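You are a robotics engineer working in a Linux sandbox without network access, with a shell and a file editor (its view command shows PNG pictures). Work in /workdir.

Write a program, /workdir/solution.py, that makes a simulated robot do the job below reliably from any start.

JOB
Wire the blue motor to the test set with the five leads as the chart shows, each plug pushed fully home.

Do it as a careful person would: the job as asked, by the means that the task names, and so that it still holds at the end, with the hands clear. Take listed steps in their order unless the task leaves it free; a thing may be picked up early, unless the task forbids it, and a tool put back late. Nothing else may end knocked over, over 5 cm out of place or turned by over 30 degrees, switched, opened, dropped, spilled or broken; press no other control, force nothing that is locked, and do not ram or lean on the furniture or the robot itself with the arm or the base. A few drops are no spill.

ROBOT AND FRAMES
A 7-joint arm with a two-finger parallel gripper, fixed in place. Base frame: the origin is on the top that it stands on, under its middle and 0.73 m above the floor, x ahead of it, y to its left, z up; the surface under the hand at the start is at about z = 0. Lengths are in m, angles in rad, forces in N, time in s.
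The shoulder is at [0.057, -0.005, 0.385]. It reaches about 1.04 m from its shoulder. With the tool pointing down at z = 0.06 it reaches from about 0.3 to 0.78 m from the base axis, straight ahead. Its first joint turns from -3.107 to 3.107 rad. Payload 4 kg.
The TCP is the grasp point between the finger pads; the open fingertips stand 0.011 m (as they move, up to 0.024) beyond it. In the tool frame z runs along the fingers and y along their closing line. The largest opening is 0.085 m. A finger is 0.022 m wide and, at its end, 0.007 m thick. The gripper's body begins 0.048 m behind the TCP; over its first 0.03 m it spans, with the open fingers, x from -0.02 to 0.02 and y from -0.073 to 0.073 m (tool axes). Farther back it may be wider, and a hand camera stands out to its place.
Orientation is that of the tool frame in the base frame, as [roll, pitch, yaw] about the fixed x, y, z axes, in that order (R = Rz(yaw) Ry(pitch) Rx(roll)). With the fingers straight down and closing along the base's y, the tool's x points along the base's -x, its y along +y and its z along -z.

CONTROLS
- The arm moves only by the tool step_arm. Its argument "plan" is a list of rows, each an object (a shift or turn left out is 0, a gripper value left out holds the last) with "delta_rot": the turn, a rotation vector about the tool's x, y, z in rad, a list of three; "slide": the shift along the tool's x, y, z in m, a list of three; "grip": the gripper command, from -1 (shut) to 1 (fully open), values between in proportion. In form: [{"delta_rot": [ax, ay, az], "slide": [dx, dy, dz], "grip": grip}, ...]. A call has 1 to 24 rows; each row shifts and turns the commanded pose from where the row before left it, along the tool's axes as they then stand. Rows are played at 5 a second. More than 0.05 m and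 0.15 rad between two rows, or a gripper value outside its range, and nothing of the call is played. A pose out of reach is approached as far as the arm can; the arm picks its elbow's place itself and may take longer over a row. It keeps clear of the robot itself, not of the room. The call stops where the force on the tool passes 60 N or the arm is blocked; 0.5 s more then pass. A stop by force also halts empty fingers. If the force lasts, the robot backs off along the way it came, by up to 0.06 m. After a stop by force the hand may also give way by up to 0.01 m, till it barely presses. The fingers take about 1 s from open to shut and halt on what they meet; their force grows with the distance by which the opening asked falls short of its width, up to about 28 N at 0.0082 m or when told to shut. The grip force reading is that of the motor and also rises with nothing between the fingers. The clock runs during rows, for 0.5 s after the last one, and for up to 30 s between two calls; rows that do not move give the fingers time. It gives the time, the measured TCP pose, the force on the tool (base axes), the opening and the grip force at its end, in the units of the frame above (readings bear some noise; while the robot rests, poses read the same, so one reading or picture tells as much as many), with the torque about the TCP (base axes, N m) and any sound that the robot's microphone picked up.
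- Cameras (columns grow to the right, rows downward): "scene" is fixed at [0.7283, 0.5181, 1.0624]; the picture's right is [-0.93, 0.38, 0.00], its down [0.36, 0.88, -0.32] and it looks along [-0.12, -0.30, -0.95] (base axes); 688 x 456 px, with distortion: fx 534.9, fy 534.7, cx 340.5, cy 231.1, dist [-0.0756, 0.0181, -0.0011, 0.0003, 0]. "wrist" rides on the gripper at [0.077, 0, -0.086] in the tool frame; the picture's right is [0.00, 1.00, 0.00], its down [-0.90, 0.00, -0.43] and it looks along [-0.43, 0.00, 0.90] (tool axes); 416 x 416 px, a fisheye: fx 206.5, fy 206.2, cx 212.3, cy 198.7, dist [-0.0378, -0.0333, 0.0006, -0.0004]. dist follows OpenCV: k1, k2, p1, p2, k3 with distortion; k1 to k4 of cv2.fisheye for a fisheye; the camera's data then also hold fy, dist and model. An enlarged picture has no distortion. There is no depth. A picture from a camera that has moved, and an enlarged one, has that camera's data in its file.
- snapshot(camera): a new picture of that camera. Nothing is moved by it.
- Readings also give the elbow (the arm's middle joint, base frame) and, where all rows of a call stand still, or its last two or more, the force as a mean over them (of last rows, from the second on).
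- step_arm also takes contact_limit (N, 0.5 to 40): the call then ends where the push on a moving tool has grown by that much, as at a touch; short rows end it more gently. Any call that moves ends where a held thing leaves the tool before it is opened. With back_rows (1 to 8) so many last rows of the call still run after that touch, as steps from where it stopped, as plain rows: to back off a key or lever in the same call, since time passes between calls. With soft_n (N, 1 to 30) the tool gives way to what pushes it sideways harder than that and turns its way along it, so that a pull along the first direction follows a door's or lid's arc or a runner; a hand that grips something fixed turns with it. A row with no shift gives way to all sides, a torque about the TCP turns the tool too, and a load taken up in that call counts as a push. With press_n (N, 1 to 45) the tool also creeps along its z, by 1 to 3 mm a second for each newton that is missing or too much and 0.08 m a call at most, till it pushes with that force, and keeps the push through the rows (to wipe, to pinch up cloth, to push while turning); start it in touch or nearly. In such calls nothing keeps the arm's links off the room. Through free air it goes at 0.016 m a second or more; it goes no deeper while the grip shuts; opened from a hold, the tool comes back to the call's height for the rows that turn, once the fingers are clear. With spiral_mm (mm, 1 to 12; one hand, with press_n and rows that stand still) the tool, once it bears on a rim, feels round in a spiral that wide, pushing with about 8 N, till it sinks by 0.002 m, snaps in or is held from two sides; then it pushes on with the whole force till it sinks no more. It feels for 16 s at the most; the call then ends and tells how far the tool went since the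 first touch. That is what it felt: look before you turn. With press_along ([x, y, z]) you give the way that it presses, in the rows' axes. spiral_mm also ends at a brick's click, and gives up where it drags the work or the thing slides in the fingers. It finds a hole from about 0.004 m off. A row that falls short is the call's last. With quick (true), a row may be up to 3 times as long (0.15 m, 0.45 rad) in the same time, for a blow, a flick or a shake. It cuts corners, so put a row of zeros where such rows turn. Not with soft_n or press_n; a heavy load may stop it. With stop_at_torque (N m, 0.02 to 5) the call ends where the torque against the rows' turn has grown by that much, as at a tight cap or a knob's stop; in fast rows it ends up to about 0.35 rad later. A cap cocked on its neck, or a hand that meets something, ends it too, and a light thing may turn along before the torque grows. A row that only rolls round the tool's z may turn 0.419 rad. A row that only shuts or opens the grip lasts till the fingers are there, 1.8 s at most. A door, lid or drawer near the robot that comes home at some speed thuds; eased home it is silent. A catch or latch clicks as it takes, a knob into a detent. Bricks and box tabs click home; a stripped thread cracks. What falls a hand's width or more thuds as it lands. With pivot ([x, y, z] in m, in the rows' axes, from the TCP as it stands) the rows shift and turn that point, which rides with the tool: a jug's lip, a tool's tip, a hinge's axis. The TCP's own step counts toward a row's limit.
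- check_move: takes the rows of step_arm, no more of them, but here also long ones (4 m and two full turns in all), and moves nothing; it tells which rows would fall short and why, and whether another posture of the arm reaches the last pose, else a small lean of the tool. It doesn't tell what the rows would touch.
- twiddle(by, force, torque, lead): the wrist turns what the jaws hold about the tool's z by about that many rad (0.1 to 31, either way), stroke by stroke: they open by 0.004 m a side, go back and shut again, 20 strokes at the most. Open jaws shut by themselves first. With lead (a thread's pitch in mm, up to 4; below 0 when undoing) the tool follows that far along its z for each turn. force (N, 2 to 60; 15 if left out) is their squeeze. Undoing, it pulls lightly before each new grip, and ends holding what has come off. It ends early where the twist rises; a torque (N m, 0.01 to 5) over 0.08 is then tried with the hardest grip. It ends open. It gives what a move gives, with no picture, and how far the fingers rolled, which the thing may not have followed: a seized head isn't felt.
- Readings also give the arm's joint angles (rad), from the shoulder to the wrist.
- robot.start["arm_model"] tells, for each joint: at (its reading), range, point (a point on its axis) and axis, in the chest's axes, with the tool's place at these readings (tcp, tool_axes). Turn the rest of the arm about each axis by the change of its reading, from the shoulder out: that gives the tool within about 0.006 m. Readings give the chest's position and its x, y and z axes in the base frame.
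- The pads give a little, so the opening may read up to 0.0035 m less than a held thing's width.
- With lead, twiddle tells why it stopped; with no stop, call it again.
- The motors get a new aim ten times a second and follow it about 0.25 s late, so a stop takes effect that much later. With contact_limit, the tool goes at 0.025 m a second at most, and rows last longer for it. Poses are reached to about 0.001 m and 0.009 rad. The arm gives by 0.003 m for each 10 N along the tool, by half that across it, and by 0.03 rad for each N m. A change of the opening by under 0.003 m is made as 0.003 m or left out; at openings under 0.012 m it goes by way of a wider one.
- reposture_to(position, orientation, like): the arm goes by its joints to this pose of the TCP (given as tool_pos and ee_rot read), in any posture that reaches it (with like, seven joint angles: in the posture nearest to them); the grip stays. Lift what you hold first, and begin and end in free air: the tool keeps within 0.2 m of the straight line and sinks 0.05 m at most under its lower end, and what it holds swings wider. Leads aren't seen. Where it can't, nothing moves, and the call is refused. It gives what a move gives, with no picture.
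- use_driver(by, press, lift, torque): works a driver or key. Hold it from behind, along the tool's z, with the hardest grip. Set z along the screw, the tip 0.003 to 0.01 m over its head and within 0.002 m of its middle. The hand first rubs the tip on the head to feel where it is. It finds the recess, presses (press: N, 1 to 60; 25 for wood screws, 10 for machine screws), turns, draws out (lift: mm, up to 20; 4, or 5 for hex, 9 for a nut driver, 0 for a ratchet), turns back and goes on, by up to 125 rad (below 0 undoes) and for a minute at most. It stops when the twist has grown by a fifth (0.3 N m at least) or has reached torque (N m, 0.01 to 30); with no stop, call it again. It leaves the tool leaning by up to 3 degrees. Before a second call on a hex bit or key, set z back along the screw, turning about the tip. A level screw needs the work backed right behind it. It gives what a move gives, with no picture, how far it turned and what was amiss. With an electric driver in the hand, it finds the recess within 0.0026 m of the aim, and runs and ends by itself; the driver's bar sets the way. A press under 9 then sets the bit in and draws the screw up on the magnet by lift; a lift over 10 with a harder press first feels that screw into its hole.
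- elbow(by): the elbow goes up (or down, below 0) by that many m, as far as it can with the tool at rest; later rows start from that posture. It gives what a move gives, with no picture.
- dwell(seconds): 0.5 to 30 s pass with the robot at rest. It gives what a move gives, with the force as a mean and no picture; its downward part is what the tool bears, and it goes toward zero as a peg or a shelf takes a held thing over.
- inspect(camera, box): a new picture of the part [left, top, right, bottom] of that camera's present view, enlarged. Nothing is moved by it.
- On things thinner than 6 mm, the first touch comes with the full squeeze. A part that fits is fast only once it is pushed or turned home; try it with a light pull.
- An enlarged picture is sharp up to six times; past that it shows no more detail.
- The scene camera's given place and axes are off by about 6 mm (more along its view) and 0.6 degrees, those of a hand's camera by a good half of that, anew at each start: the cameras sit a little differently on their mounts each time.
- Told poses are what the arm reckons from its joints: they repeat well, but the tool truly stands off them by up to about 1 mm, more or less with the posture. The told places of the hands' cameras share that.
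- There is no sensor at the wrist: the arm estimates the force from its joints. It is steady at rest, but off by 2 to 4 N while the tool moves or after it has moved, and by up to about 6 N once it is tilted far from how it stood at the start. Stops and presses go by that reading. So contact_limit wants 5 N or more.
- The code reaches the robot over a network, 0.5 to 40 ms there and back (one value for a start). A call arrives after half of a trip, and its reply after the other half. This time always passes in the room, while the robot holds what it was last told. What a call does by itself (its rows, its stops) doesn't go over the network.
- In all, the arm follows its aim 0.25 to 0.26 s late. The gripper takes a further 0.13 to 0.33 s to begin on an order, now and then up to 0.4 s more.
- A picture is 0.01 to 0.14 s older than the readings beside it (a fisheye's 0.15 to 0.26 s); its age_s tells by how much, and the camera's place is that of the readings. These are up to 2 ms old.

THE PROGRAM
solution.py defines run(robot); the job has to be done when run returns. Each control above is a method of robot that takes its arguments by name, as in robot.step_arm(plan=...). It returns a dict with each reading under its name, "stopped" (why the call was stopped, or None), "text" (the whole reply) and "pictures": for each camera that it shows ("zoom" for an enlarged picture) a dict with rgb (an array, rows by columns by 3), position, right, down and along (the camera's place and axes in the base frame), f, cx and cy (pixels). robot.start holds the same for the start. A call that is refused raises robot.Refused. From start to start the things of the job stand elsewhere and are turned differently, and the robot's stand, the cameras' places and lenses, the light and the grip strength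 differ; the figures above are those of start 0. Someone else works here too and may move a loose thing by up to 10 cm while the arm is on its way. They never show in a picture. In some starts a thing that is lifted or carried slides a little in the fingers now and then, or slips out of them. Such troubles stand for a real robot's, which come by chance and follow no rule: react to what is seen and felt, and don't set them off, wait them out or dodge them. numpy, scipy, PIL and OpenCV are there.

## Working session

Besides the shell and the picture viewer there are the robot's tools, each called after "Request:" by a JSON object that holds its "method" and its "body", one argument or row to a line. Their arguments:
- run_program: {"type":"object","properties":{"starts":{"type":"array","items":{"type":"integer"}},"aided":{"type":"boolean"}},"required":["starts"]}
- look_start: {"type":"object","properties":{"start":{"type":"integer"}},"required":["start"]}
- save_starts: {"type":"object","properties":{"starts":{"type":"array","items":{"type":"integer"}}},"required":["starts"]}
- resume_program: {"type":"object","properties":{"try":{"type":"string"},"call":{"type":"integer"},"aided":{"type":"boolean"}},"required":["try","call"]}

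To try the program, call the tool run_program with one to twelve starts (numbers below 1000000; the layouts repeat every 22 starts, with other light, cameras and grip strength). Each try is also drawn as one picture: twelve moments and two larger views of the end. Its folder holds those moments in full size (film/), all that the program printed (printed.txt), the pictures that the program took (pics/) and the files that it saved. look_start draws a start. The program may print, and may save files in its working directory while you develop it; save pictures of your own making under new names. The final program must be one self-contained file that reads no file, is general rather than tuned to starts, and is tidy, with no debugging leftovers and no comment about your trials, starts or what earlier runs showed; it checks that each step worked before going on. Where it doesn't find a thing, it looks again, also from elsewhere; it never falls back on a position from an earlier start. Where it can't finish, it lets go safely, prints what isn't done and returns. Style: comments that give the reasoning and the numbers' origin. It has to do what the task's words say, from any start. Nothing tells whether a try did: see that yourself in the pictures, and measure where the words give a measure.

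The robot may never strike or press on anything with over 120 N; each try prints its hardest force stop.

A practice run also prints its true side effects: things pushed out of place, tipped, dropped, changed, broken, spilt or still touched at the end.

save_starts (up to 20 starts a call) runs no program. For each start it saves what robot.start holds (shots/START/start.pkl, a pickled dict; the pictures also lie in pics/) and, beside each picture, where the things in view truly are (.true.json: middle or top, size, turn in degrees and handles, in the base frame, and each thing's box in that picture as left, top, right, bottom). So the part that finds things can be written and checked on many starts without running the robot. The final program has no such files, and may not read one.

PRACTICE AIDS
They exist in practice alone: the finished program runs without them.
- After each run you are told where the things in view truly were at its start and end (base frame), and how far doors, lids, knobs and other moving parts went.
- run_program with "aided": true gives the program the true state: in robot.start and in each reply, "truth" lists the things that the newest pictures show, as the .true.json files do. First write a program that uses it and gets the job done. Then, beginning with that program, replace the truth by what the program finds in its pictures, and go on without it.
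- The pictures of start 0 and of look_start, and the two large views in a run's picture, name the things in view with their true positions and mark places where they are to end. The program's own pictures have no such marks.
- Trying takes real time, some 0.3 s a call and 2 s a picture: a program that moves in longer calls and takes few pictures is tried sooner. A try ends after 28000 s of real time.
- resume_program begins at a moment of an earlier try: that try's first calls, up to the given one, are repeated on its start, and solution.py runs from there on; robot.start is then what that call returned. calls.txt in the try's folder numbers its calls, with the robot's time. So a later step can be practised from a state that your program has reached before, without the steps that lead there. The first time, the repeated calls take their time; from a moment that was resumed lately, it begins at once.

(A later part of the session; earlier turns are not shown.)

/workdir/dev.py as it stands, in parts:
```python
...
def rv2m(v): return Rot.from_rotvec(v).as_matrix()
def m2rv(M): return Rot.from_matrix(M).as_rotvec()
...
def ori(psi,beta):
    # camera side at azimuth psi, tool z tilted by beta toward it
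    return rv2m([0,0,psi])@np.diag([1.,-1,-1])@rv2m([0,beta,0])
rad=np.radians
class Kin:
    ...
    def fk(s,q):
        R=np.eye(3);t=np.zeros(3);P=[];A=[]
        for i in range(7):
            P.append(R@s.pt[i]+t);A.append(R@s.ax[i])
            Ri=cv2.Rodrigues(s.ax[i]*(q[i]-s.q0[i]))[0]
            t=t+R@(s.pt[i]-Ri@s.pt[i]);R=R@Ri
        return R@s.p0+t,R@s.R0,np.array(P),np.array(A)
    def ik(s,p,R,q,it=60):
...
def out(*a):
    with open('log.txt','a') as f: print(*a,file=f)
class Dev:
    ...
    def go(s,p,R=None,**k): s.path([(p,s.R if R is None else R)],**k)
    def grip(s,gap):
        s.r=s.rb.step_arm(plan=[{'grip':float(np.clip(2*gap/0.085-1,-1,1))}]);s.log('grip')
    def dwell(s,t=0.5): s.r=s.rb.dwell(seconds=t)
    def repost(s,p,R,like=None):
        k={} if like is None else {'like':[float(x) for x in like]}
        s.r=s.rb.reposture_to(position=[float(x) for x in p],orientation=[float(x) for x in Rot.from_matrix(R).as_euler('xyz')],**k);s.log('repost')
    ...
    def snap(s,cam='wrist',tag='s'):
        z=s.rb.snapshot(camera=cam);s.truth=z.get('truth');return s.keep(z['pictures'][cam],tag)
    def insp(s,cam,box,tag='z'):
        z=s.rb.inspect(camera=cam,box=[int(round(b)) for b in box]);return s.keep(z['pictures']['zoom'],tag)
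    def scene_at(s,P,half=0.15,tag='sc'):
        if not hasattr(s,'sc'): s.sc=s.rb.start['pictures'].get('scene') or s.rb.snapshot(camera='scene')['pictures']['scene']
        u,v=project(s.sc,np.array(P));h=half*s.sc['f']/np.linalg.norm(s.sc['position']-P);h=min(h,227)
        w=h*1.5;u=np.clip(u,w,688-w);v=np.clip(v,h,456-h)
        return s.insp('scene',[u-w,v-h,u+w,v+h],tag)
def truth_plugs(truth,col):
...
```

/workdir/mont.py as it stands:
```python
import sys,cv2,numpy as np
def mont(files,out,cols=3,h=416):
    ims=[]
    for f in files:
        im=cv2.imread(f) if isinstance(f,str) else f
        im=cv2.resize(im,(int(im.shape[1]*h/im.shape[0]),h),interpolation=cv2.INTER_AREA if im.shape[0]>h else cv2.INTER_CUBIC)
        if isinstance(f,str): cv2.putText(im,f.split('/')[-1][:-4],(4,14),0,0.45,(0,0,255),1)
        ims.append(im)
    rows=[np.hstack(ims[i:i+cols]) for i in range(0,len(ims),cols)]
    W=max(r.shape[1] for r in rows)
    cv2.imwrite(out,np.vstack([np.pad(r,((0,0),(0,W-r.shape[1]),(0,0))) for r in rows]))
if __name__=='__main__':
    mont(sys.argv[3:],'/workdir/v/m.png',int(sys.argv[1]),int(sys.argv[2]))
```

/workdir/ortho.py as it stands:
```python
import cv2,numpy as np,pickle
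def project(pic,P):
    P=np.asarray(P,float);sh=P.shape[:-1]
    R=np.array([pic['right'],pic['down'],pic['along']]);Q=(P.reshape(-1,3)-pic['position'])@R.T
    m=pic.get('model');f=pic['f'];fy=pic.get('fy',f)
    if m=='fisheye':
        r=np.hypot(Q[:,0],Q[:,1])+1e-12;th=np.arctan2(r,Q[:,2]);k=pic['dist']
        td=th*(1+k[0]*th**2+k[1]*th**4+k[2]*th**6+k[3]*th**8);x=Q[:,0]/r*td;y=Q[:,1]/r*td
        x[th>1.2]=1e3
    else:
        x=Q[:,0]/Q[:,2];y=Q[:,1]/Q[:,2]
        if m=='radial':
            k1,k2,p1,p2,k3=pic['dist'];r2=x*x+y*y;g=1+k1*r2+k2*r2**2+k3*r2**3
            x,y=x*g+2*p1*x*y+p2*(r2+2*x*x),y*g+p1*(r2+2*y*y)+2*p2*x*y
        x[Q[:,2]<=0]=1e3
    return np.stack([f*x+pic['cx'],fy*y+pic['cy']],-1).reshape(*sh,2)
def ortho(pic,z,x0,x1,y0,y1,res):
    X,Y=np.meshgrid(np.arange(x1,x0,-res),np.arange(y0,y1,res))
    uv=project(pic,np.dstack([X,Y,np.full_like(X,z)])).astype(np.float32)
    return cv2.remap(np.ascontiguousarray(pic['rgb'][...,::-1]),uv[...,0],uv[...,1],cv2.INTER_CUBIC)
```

View /workdir/v/m.png

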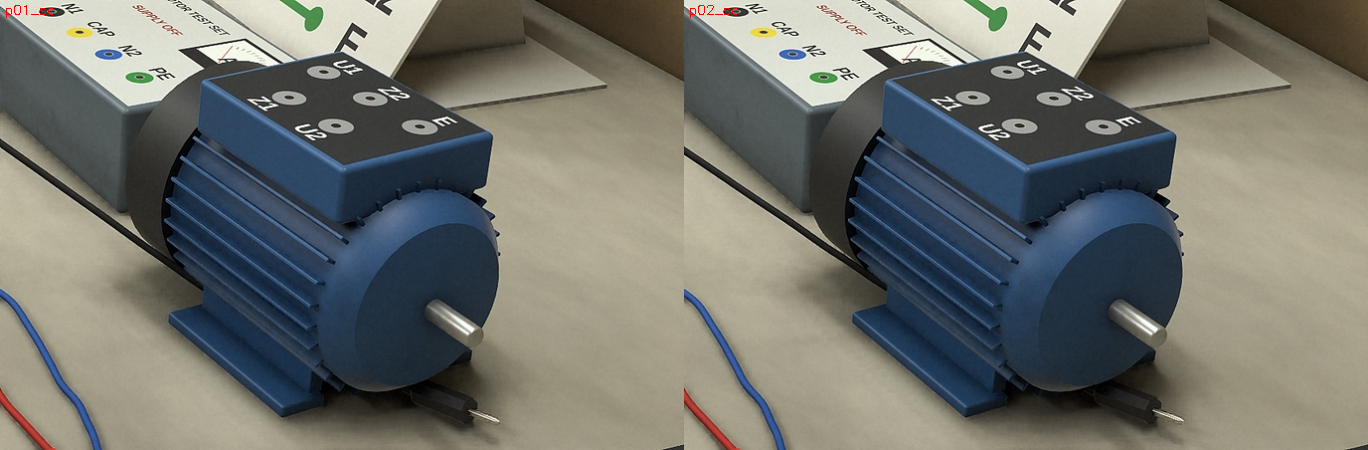

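```bash
cd /workdir; cat > exp.py <<'EOF'
from dev import *
def run(robot):
    d=Dev(robot)
    M=[t for t in robot.start['truth'] if t['name']=='blue motor'][0]
    mc=np.array(M['centre']);Rm=rv2m([0,0,rad(M['yaw']-180)])
    d.scene_at(mc+Rm@[-0.05,0.01,-0.045],0.055)
    # low look at the shaft end, from the front
    for az,dist,n in ((-90,0.25,'front'),(-35,0.17,'end'),(-12,0.15,'end2')):
        psi=rad(az)+rad(M['yaw']-180)
        R=ori(psi+np.pi,-rad(50))
        tgt=mc+Rm@([0,0,0] if n=='front' else [-0.06,0,0])
        cam=tgt-dist*np.array([np.cos(psi),np.sin(psi),0]);cam[2]=0.035
        p=cam-R@[0.077,0,-0.086]
        best=None
        rng=np.random.default_rng(0)
        for k in range(40):
            q,ok=d.kin.ik(p+[0,0,0.2],R,[rng.uniform(0,2),0.8,rng.uniform(-1,1),1.5,rng.uniform(-3,3),rng.uniform(-2,2),rng.uniform(-3,3)])
            if ok:
                q2,ok2=d.kin.ik(p,R,q)
                s=d.kin.fk(q2)[2][3][2]
                if ok2 and (best is None or s>best[0]): best=(s,q)
        out(n,p,best)
        if best is None: continue
        try: d.repost(p+[0,0,0.2],R,best[1])
        except robot.Refused as e: out(e);continue
        d.go(p,R,contact_limit=10,grip=1);d.dwell()
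        d.snap(tag=n);d.insp('wrist',[122,60,302,240],n)
        d.go(p+[0,0,0.2],R)
        if n=='end': break
EOF
```

```text
(no output)
```

Request:
{"method": "run_program", "body": {
  "starts": [19],
  "aided": true
}}

```text
start 19: the program ran to its end; ended at 34 s after 13 calls; force stops 0; side effects: none; picture: runs/010_start19/film.png
truly, at the start (base frame, m): red test lead middle [0.576, 0.4, 0.002]; red plug middle [0.886, 0.402, 0.006], turned 50.0 degrees; red plug middle [0.267, 0.397, 0.006], turned 39.0 degrees; black test lead middle [0.557, 0.347, 0.002]; black plug middle [0.864, 0.368, 0.006], turned 99.0 degrees; black plug middle [0.251, 0.337, 0.006], turned 91.0 degrees; yellow test lead middle [0.544, 0.488, 0.003]; yellow plug middle [0.85, 0.464, 0.006], turned 86.0 degrees; yellow plug middle [0.237, 0.475, 0.006], turned -81.0 degrees; blue test lead middle [0.397, 0.328, 0.003]; blue plug middle [0.701, 0.37, 0.006], turned -107.0 degrees; blue plug middle [0.094, 0.273, 0.006], turned 149.0 degrees; green test lead middle [0.462, 0.455, 0.002]; green plug middle [0.762, 0.485, 0.006], turned 72.0 degrees; green plug middle [0.159, 0.426, 0.006], turned 97.0 degrees; blue motor middle [0.384, 0.226, 0.069], turned 175.0 degrees
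truly, at the end (base frame, m): red test lead middle [0.576, 0.4, 0.002]; red plug middle [0.886, 0.402, 0.006], turned 50.0 degrees; red plug middle [0.267, 0.397, 0.006], turned 39.0 degrees; black test lead middle [0.557, 0.347, 0.002]; black plug middle [0.864, 0.368, 0.006], turned 99.0 degrees; black plug middle [0.251, 0.337, 0.006], turned 91.0 degrees; yellow test lead middle [0.544, 0.488, 0.003]; yellow plug middle [0.85, 0.464, 0.006], turned 86.0 degrees; yellow plug middle [0.237, 0.475, 0.006], turned -81.0 degrees; blue test lead middle [0.397, 0.328, 0.003]; blue plug middle [0.701, 0.37, 0.006], turned -107.0 degrees; blue plug middle [0.094, 0.273, 0.006], turned 149.0 degrees; green test lead middle [0.462, 0.455, 0.002]; green plug middle [0.762, 0.485, 0.006], turned 72.0 degrees; green plug middle [0.159, 0.426, 0.006], turned 97.0 degrees; blue motor middle [0.384, 0.226, 0.069], turned 175.0 degrees
```

```bash
cd /workdir; cut -c1-200 runs/010_start19/log.txt; cat > t.py <<'EOF'
from dev import *
from mont import mont
P=pickle.load(open('runs/010_start19/pics.pkl','rb'))
mc=np.array([0.384,0.226,0]);Rm=rv2m([0,0,rad(-5)])
ims=[]
for pic in P:
    im=pic['rgb'][...,::-1].copy();im=(255*(im/255.)**0.5).astype(np.uint8)
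    if 'model' in pic: continue
    im=cv2.resize(im,None,fx=1.5,fy=1.5,interpolation=cv2.INTER_CUBIC)
    if pic['tag']=='front':
        for u in np.arange(-0.12,0.121,0.02):
            for v,c in ((0.06,(0,255,0)),):
                a=project(pic,np.array([mc+Rm@[u,v,0],mc+Rm@[u,v,-0.004]]))*1.5
                cv2.line(im,tuple(a[0].astype(int)),tuple(a[1].astype(int)),c,1)
    ims.append(cv2.rotate(im,cv2.ROTATE_180) if pic['tag']!='sc' else im)
mont(ims,'v/m.png',3,560)
EOF
python3 t.py
```

```text
front [0.3957 0.3601 0.0387] (np.float64(0.3861983036082216), array([1.155 , 1.2288, 0.4525, 0.6699, 0.0711, 2.0209, 0.6651]))
repost t 6.6 p [0.3957, 0.3602, 0.2387] F [-3.3, 2.3, 1.1] gap 0.0852 0.1 q [1.147, 1.23, 0.426, 0.663, 0.089, 2.026, 0.653] []
go t 15.1 p [0.3955, 0.3606, 0.0384] F [0.2, 1.7, 2.0] gap 0.0852 0.2 q [1.115, 1.56, 0.363, 0.538, 0.038, 1.84, 0.525] []
go t 18.1 p [0.3959, 0.3591, 0.2392] F [-3.1, 0.6, -0.3] gap 0.0852 0.0 q [1.141, 1.216, 0.401, 0.681, 0.106, 2.012, 0.644] []
end [0.2824 0.2663 0.0387] (np.float64(0.5501076400625898), array([1.4785, 0.6825, 0.0115, 1.9424, 0.7365, 1.2131, 0.4554]))
repost t 22.3 p [0.2822, 0.2664, 0.2386] F [-0.2, 0.2, 3.1] gap 0.0852 0.0 q [1.503, 0.681, 0.045, 1.946, 0.724, 1.197, 0.466] []
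go t 30.8 p [0.2826, 0.2656, 0.0385] F [-0.1, -1.2, 4.0] gap 0.0852 0.0 q [1.522, 1.168, 0.075, 1.866, 0.836, 0.888, 0.173] []
go t 33.9 p [0.2815, 0.2655, 0.2391] F [1.2, 0.3, 2.2] gap 0.0852 0.3 q [1.499, 0.679, 0.037, 1.95, 0.73, 1.199, 0.457] []
```

View /workdir/v/m.png

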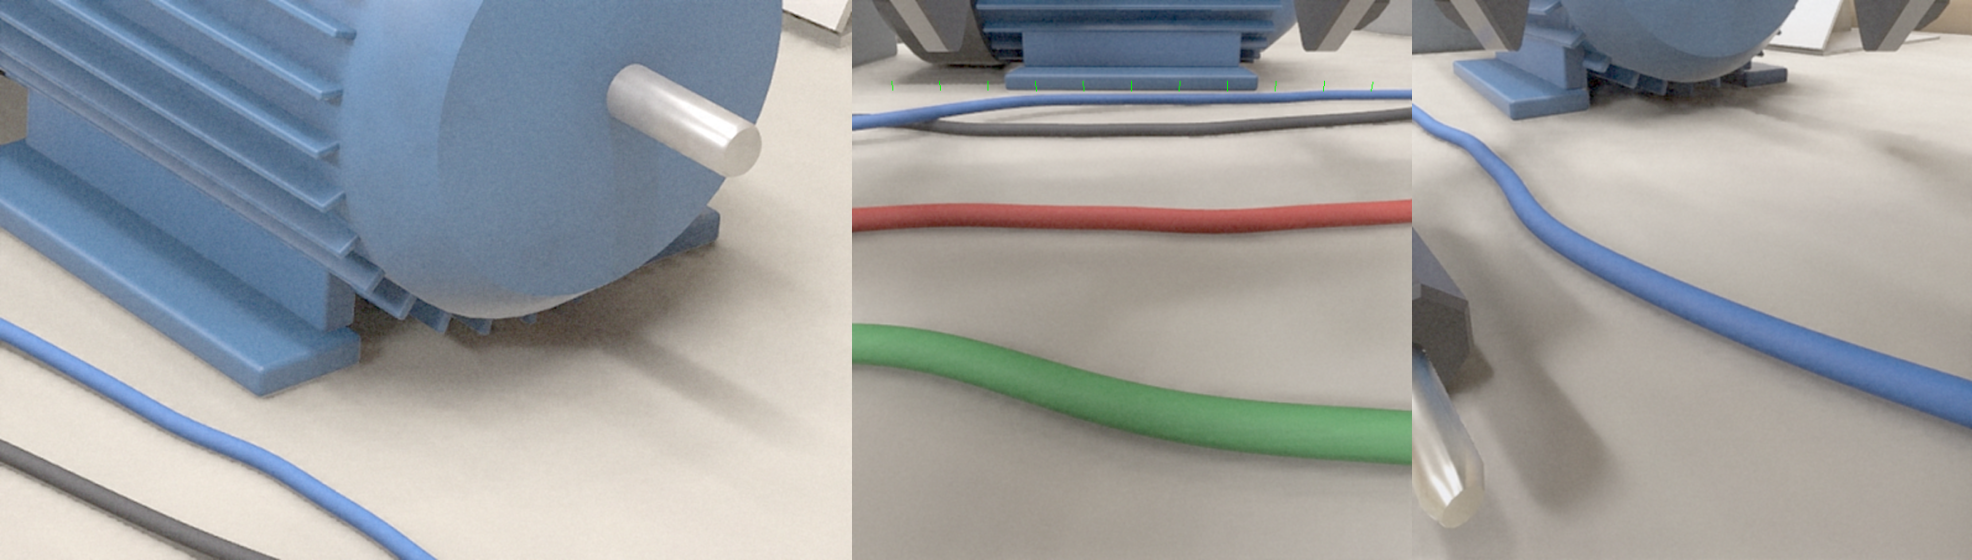

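```bash
cd /workdir; cat >> dev.py <<'EOF'
def best_q(d,poses,n=40,seed=0):
    best=None;rng=np.random.default_rng(seed)
    for k in range(n):
        q0=[np.arctan2(poses[0][0][1],poses[0][0][0])+rng.uniform(-.5,.5),0.8,rng.uniform(-.7,.7),1.5,rng.uniform(-3,3),rng.uniform(-2,2),rng.uniform(-3,3)]
        q,ok=d.kin.ik(*poses[0],q0);q1=q;s=9
        for p,R in poses:
            if not ok: break
            q,ok=d.kin.ik(p,R,q);s=min(s,d.kin.fk(q)[2][3][2]+0.2*min(0.5,np.min(np.minimum(q-d.kin.lim[:,0],d.kin.lim[:,1]-q))))
        if ok and (best is None or s>best[0]): best=(s,q1)
    return None if best is None else best[1]
def grab(d,g,R,G,gap=0.024,up=0.2):
    p=g-R@G
    pre=p+[0,0,up]
    q=best_q(d,[(pre,R),(p,R)]);d.repost(pre,R,q)
    d.go(p+[0,0,0.03],R,grip=2*gap/0.085-1)
    d.go(p,R,v=0.01,contact_limit=10);d.grip(0)
    return p
EOF
cat > exp.py <<'EOF'
from dev import *
def run(robot):
    d=Dev(robot)
    near,far=truth_plugs(robot.start['truth'],'black')
    M=[t for t in robot.start['truth'] if t['name']=='blue motor'][0]
    mc=np.array(M['centre']);mc[2]=0;yaw=rad(M['yaw']-180);Rm=rv2m([0,0,yaw])
    c,a=near;c[2]=0.0065
    G=np.array([0,0,0.019])
    R=ori(np.arctan2(-a[1],-a[0]),0)
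    grab(d,c-0.004*a,R,G)
    R=ori(yaw,0)
    d.go(mc+Rm@[-0.22,0.045,0.009]-R@G,R,v=0.02)
    d.go(mc+Rm@[-0.22,0.029,0.007]-R@G,R,v=0.02)
    d.grip(0.024);d.go(d.p+[0,0,0.25])
    d.scene_at(mc,0.2)
    c,a=far;c[2]=0.0065
    R=rv2m(-a*rad(5))@ori(np.arctan2(a[1],a[0]),rad(20))
    grab(d,c+0.002*a,R,np.array([-0.005,0,0.021]),up=0.15)
    R=ori(rad(20),rad(60))
    d.go(d.p+[0,0.02,0.03]);d.go([0.76,0.36,0.08],R)
    for i in range(16):
        d.go(d.p+[0.006,0.012,0.012],R,contact_limit=20)
        if i in (5,8): d.scene_at(mc,0.2)
        if d.r['stopped'] or np.linalg.norm(d.r['contact_force'])>18: break
    d.scene_at(mc,0.2)
EOF
```

```text
(no output)
```

Request:
{"method": "run_program", "body": {
  "starts": [10],
  "aided": true
}}

```text
start 10: the program ran to its end; ended at 56 s after 34 calls; force stops 0; side effects: none; picture: runs/011_start10/film.png
truly, at the start (base frame, m): red test lead middle [0.62, 0.329, 0.004]; red plug middle [0.927, 0.304, 0.006], turned 81.0 degrees; red plug middle [0.315, 0.371, 0.006], turned 69.0 degrees; black test lead middle [0.481, 0.227, 0.002]; black plug middle [0.786, 0.277, 0.006], turned 70.0 degrees; black plug middle [0.175, 0.176, 0.006], turned 80.0 degrees; yellow test lead middle [0.491, 0.432, 0.002]; yellow plug middle [0.801, 0.436, 0.006], turned 63.0 degrees; yellow plug middle [0.182, 0.428, 0.006], turned 58.0 degrees; blue test lead middle [0.552, 0.35, 0.002]; blue plug middle [0.858, 0.371, 0.006], turned -87.0 degrees; blue plug middle [0.244, 0.338, 0.006], turned 66.0 degrees; green test lead middle [0.451, 0.333, 0.004]; green plug middle [0.754, 0.386, 0.007], turned -169.0 degrees; green plug middle [0.146, 0.29, 0.006], turned 96.0 degrees; blue motor middle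 [0.376, 0.194, 0.069], turned -175.0 degrees
truly, at the end (base frame, m): red test lead middle [0.62, 0.329, 0.004]; red plug middle [0.927, 0.304, 0.006], turned 81.0 degrees; red plug middle [0.315, 0.371, 0.006], turned 69.0 degrees; black test lead middle [0.481, 0.227, 0.002]; black plug middle [0.786, 0.277, 0.006], turned 70.0 degrees; black plug middle [0.175, 0.176, 0.006], turned 80.0 degrees; yellow test lead middle [0.491, 0.432, 0.002]; yellow plug middle [0.801, 0.436, 0.006], turned 63.0 degrees; yellow plug middle [0.182, 0.428, 0.006], turned 58.0 degrees; blue test lead middle [0.552, 0.35, 0.002]; blue plug middle [0.858, 0.371, 0.006], turned -87.0 degrees; blue plug middle [0.244, 0.338, 0.006], turned 66.0 degrees; green test lead middle [0.451, 0.333, 0.004]; green plug middle [0.754, 0.386, 0.007], turned -169.0 degrees; green plug middle [0.146, 0.29, 0.006], turned 96.0 degrees
```

```bash
cd /workdir; cut -c1-220 runs/011_start10/log.txt | head -16; python3 mont.py 3 400 runs/011_start10/film/0[2-7]*
```

```text
repost t 11.4 p [0.1785, 0.1764, 0.2256] F [0.7, 1.1, 1.7] gap 0.0852 0.1 q [0.576, 0.136, -0.436, 2.466, 0.11, 0.552, -0.956] []
go t 13.8 p [0.1794, 0.1768, 0.1763] F [-0.3, 0.2, 0.3] gap 0.0236 0.1 q [0.218, 0.508, -1.004, 2.529, 0.958, 0.527, -1.902] ['out of reach, approached as far as the arm can: row 2 (row 2: joint 4 ']
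go t 15.1 p [0.1804, 0.1778, 0.1669] F [-0.6, -0.5, 0.7] gap 0.0236 0.2 q [0.077, 0.972, -1.497, 2.531, 1.244, 1.049, -2.351] ['out of reach, approached as far as the arm can: row 2 (row 2: joint 4 ']
grip t 16.4 p [0.1803, 0.1778, 0.1669] F [-0.6, -0.5, 0.7] gap 0.0 23.6 q [0.077, 0.972, -1.496, 2.531, 1.244, 1.049, -2.351] ['mean force: [-0.59, -0.5, 0.67]']
go t 17.4 p [0.1779, 0.1851, 0.1507] F [0.4, -0.4, 1.3] gap 0.0 23.1 q [0.136, 1.094, -1.501, 2.525, 1.318, 1.145, -2.454] ['out of reach, approached as far as the arm can: row 2 (row 2: joint 4 ']
go t 18.1 p [0.1771, 0.1875, 0.1421] F [0.5, 0.1, 1.0] gap 0.0 23.2 q [0.162, 1.148, -1.497, 2.529, 1.36, 1.185, -2.499] ['out of reach, approached as far as the arm can: row 1 (row 1: joint 4 ']
grip t 19.4 p [0.1771, 0.1876, 0.1421] F [0.2, -0.1, 1.4] gap 0.024 0.2 q [0.162, 1.147, -1.497, 2.531, 1.36, 1.183, -2.506] ['mean force: [0.28, -0.04, 1.39]']
go t 21.7 p [0.1761, 0.1879, 0.392] F [0.1, -0.2, -0.4] gap 0.024 0.0 q [-0.157, 0.834, -2.203, 2.042, 0.632, 1.656, -2.054] []
repost t 28.3 p [0.7852, 0.2789, 0.1785] F [-0.7, -1.2, 0.8] gap 0.024 0.1 q [0.436, 1.134, 0.005, 0.74, 0.208, 0.965, -0.372] []
go t 30.0 p [0.7852, 0.2785, 0.0567] F [-0.2, -1.0, 1.8] gap 0.024 0.0 q [0.45, 1.3, 0.037, 0.771, 0.218, 0.771, -0.422] []
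go t 31.4 p [0.7871, 0.2793, 0.0461] F [6.4, 1.3, 0.1] gap 0.0236 0.1 q [0.449, 1.321, 0.037, 0.756, 0.216, 0.764, -0.417] ['stopped in row 2: the force on the tool changed by as much as was aske']
grip t 32.5 p [0.7855, 0.2788, 0.0475] F [0.2, -0.8, 2.4] gap 0.0 23.2 q [0.449, 1.314, 0.037, 0.768, 0.216, 0.759, -0.417] ['mean force: [2.74, -0.1, 1.4]']
go t 33.6 p [0.7861, 0.2987, 0.0786] F [0.4, -2.0, 1.6] gap 0.0 23.5 q [0.475, 1.293, 0.037, 0.71, 0.211, 0.841, -0.424] []
go t 35.8 p [0.7598, 0.3599, 0.0798] F [-1.8, -2.1, 3.1] gap 0.0 23.0 q [0.895, 1.325, 0.611, 1.513, 0.023, -0.579, -0.716] []
go t 37.1 p [0.7656, 0.3723, 0.0915] F [-2.0, -2.3, 3.8] gap 0.0 23.5 q [0.908, 1.314, 0.625, 1.484, 0.037, -0.541, -0.726] []
go t 38.4 p [0.7715, 0.3843, 0.1033] F [-0.2, -2.1, 3.5] gap 0.0 23.6 q [0.909, 1.297, 0.621, 1.449, 0.044, -0.49, -0.724] []
```

View /workdir/v/m.png

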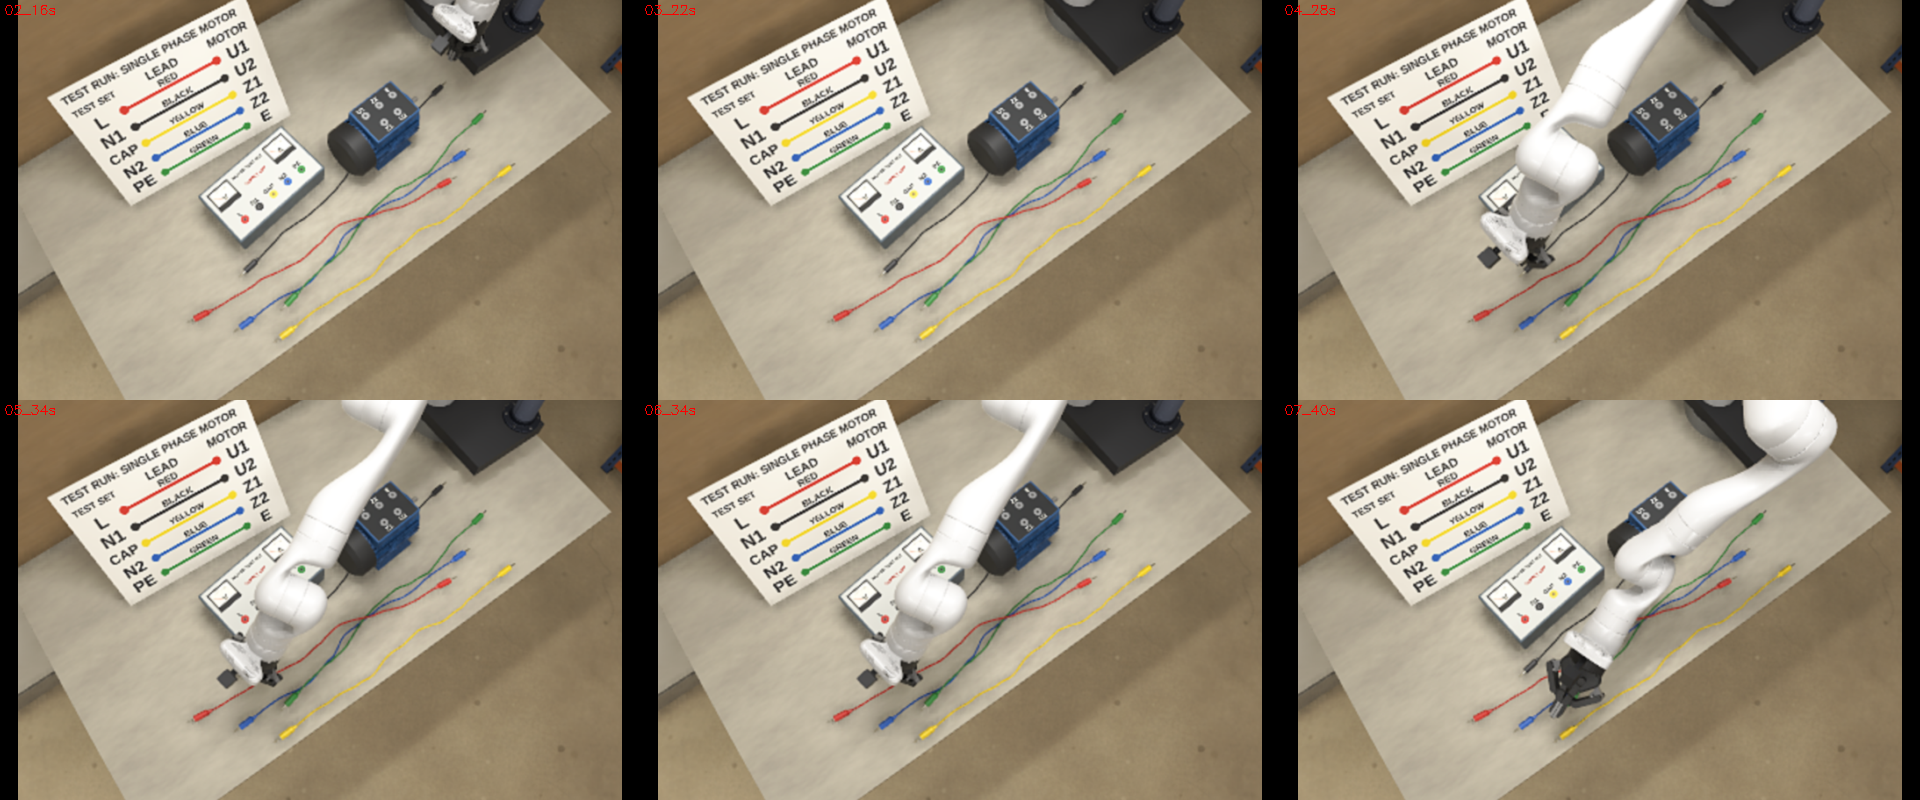

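```bash
cd /workdir; cat > t.py <<'EOF'
from dev import *
from ortho import ortho
from mont import mont
st=pickle.load(open('shots/0/start.pkl','rb'));K=Kin(st)
def follow(qa,qb,n=30):
    pa,Ra,_,_=K.fk(np.array(qa));pb,Rb,_,_=K.fk(np.array(qb));rv=m2rv(Ra.T@Rb);q=np.array(qa)
    for i in range(1,n+1): q,ok=K.ik(pa+(pb-pa)*i/n,Ra@rv2m(rv*i/n),q)
    print(q,ok,np.array(qb),'elbow',K.fk(q)[2][3],K.fk(np.array(qb))[2][3])
follow([0.538, 0.827, 0.003, 1.599, 2.775, -1.496, -0.323],[-1.014, 0.522, -0.723, 2.21, 2.487, -0.686, 2.189])
follow([0.499, 0.927, -0.061, 1.6, 2.806, -1.388, -0.316],[0.529, 1.148, -0.012, 1.555, 2.768, -1.232, -0.232])
follow([-0.552, 0.763, -1.246, 1.401, 0.719, 1.473, 2.475],[-0.457, 1.005, -1.105, 1.574, 0.625, 1.484, 2.368])
follow([0.056, 1.442, -0.925, 0.206, 0.806, 2.002, 2.894],[-0.047, 1.08, -1.089, 1.67, 0.62, 1.232, 1.951])
follow([0.475, 1.293, 0.037, 0.71, 0.211, 0.841, -0.424],[0.895, 1.325, 0.611, 1.513, 0.023, -0.579, -0.716])
follow([1.155 , 1.2288, 0.4525, 0.6699, 0.0711, 2.0209, 0.6651],[1.115, 1.56, 0.363, 0.538, 0.038, 1.84, 0.525])
ims=[]
for i,z in ((0,0.1),(11,0.1),(17,0.1),(0,0),(11,0),(12,0)):
    s=pickle.load(open(f'shots/{i}/start.pkl','rb'))
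    res=0.001 if z else 0.003
    x0,x1,y0,y1=(-0.2,0.3,-0.2,0.35) if z else (-0.3,1.3,-0.6,0.7)
    im=ortho(s['pictures']['scene'],z,x0,x1,y0,y1,res)
    for x in np.arange(-0.3,1.3,0.1): cv2.line(im,(int((x1-x)/res),0),(int((x1-x)/res),999),(0,255,0) if abs(x)>.01 else (0,0,255),1)
    for y in np.arange(-0.6,0.7,0.1): cv2.line(im,(0,int((y-y0)/res)),(999,int((y-y0)/res)),(0,255,0) if abs(y)>.01 else (0,0,255),1)
    ims.append(im)
mont(ims,'v/m.png',3,430)
EOF
python3 t.py
```

```text
[-0.7383  0.4343 -0.3416  2.2187  2.291  -0.8252  2.4006] True [-1.014  0.522 -0.723  2.21   2.487 -0.686  2.189] elbow [ 0.1857 -0.122   0.7675] [ 0.1631 -0.1786  0.7517]
[ 0.5046  1.1499 -0.0522  1.554   2.8008 -1.2214 -0.2617] True [ 0.529  1.148 -0.012  1.555  2.768 -1.232 -0.232] elbow [0.3987 0.1809 0.5572] [0.394  0.189  0.5577]
[-0.4601  1.0109 -1.1153  1.574   0.632   1.489   2.3608] True [-0.457  1.005 -1.105  1.574  0.625  1.484  2.368] elbow [ 0.3728 -0.1649  0.6132] [ 0.3721 -0.1633  0.6153]
[-0.0454  1.077  -1.0842  1.6701  0.6158  1.2295  1.9548] True [-0.047  1.08  -1.089  1.67   0.62   1.232  1.951] elbow [ 0.4271 -0.0254  0.5893] [ 0.4277 -0.026   0.5882]
[ 0.8764  1.3141  0.5769  1.5122  0.0025 -0.5789 -0.6644] True [ 0.895  1.325  0.611  1.513  0.023 -0.579 -0.716] elbow [0.326  0.3094 0.4884] [0.321  0.3151 0.4838]
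[ 1.1272  1.5629  0.4163  0.5404 -0.0094  1.8392  0.5423] True [1.115 1.56  0.363 0.538 0.038 1.84  0.525] elbow [0.246  0.3776 0.3857] [0.2505 0.3753 0.3873]
```

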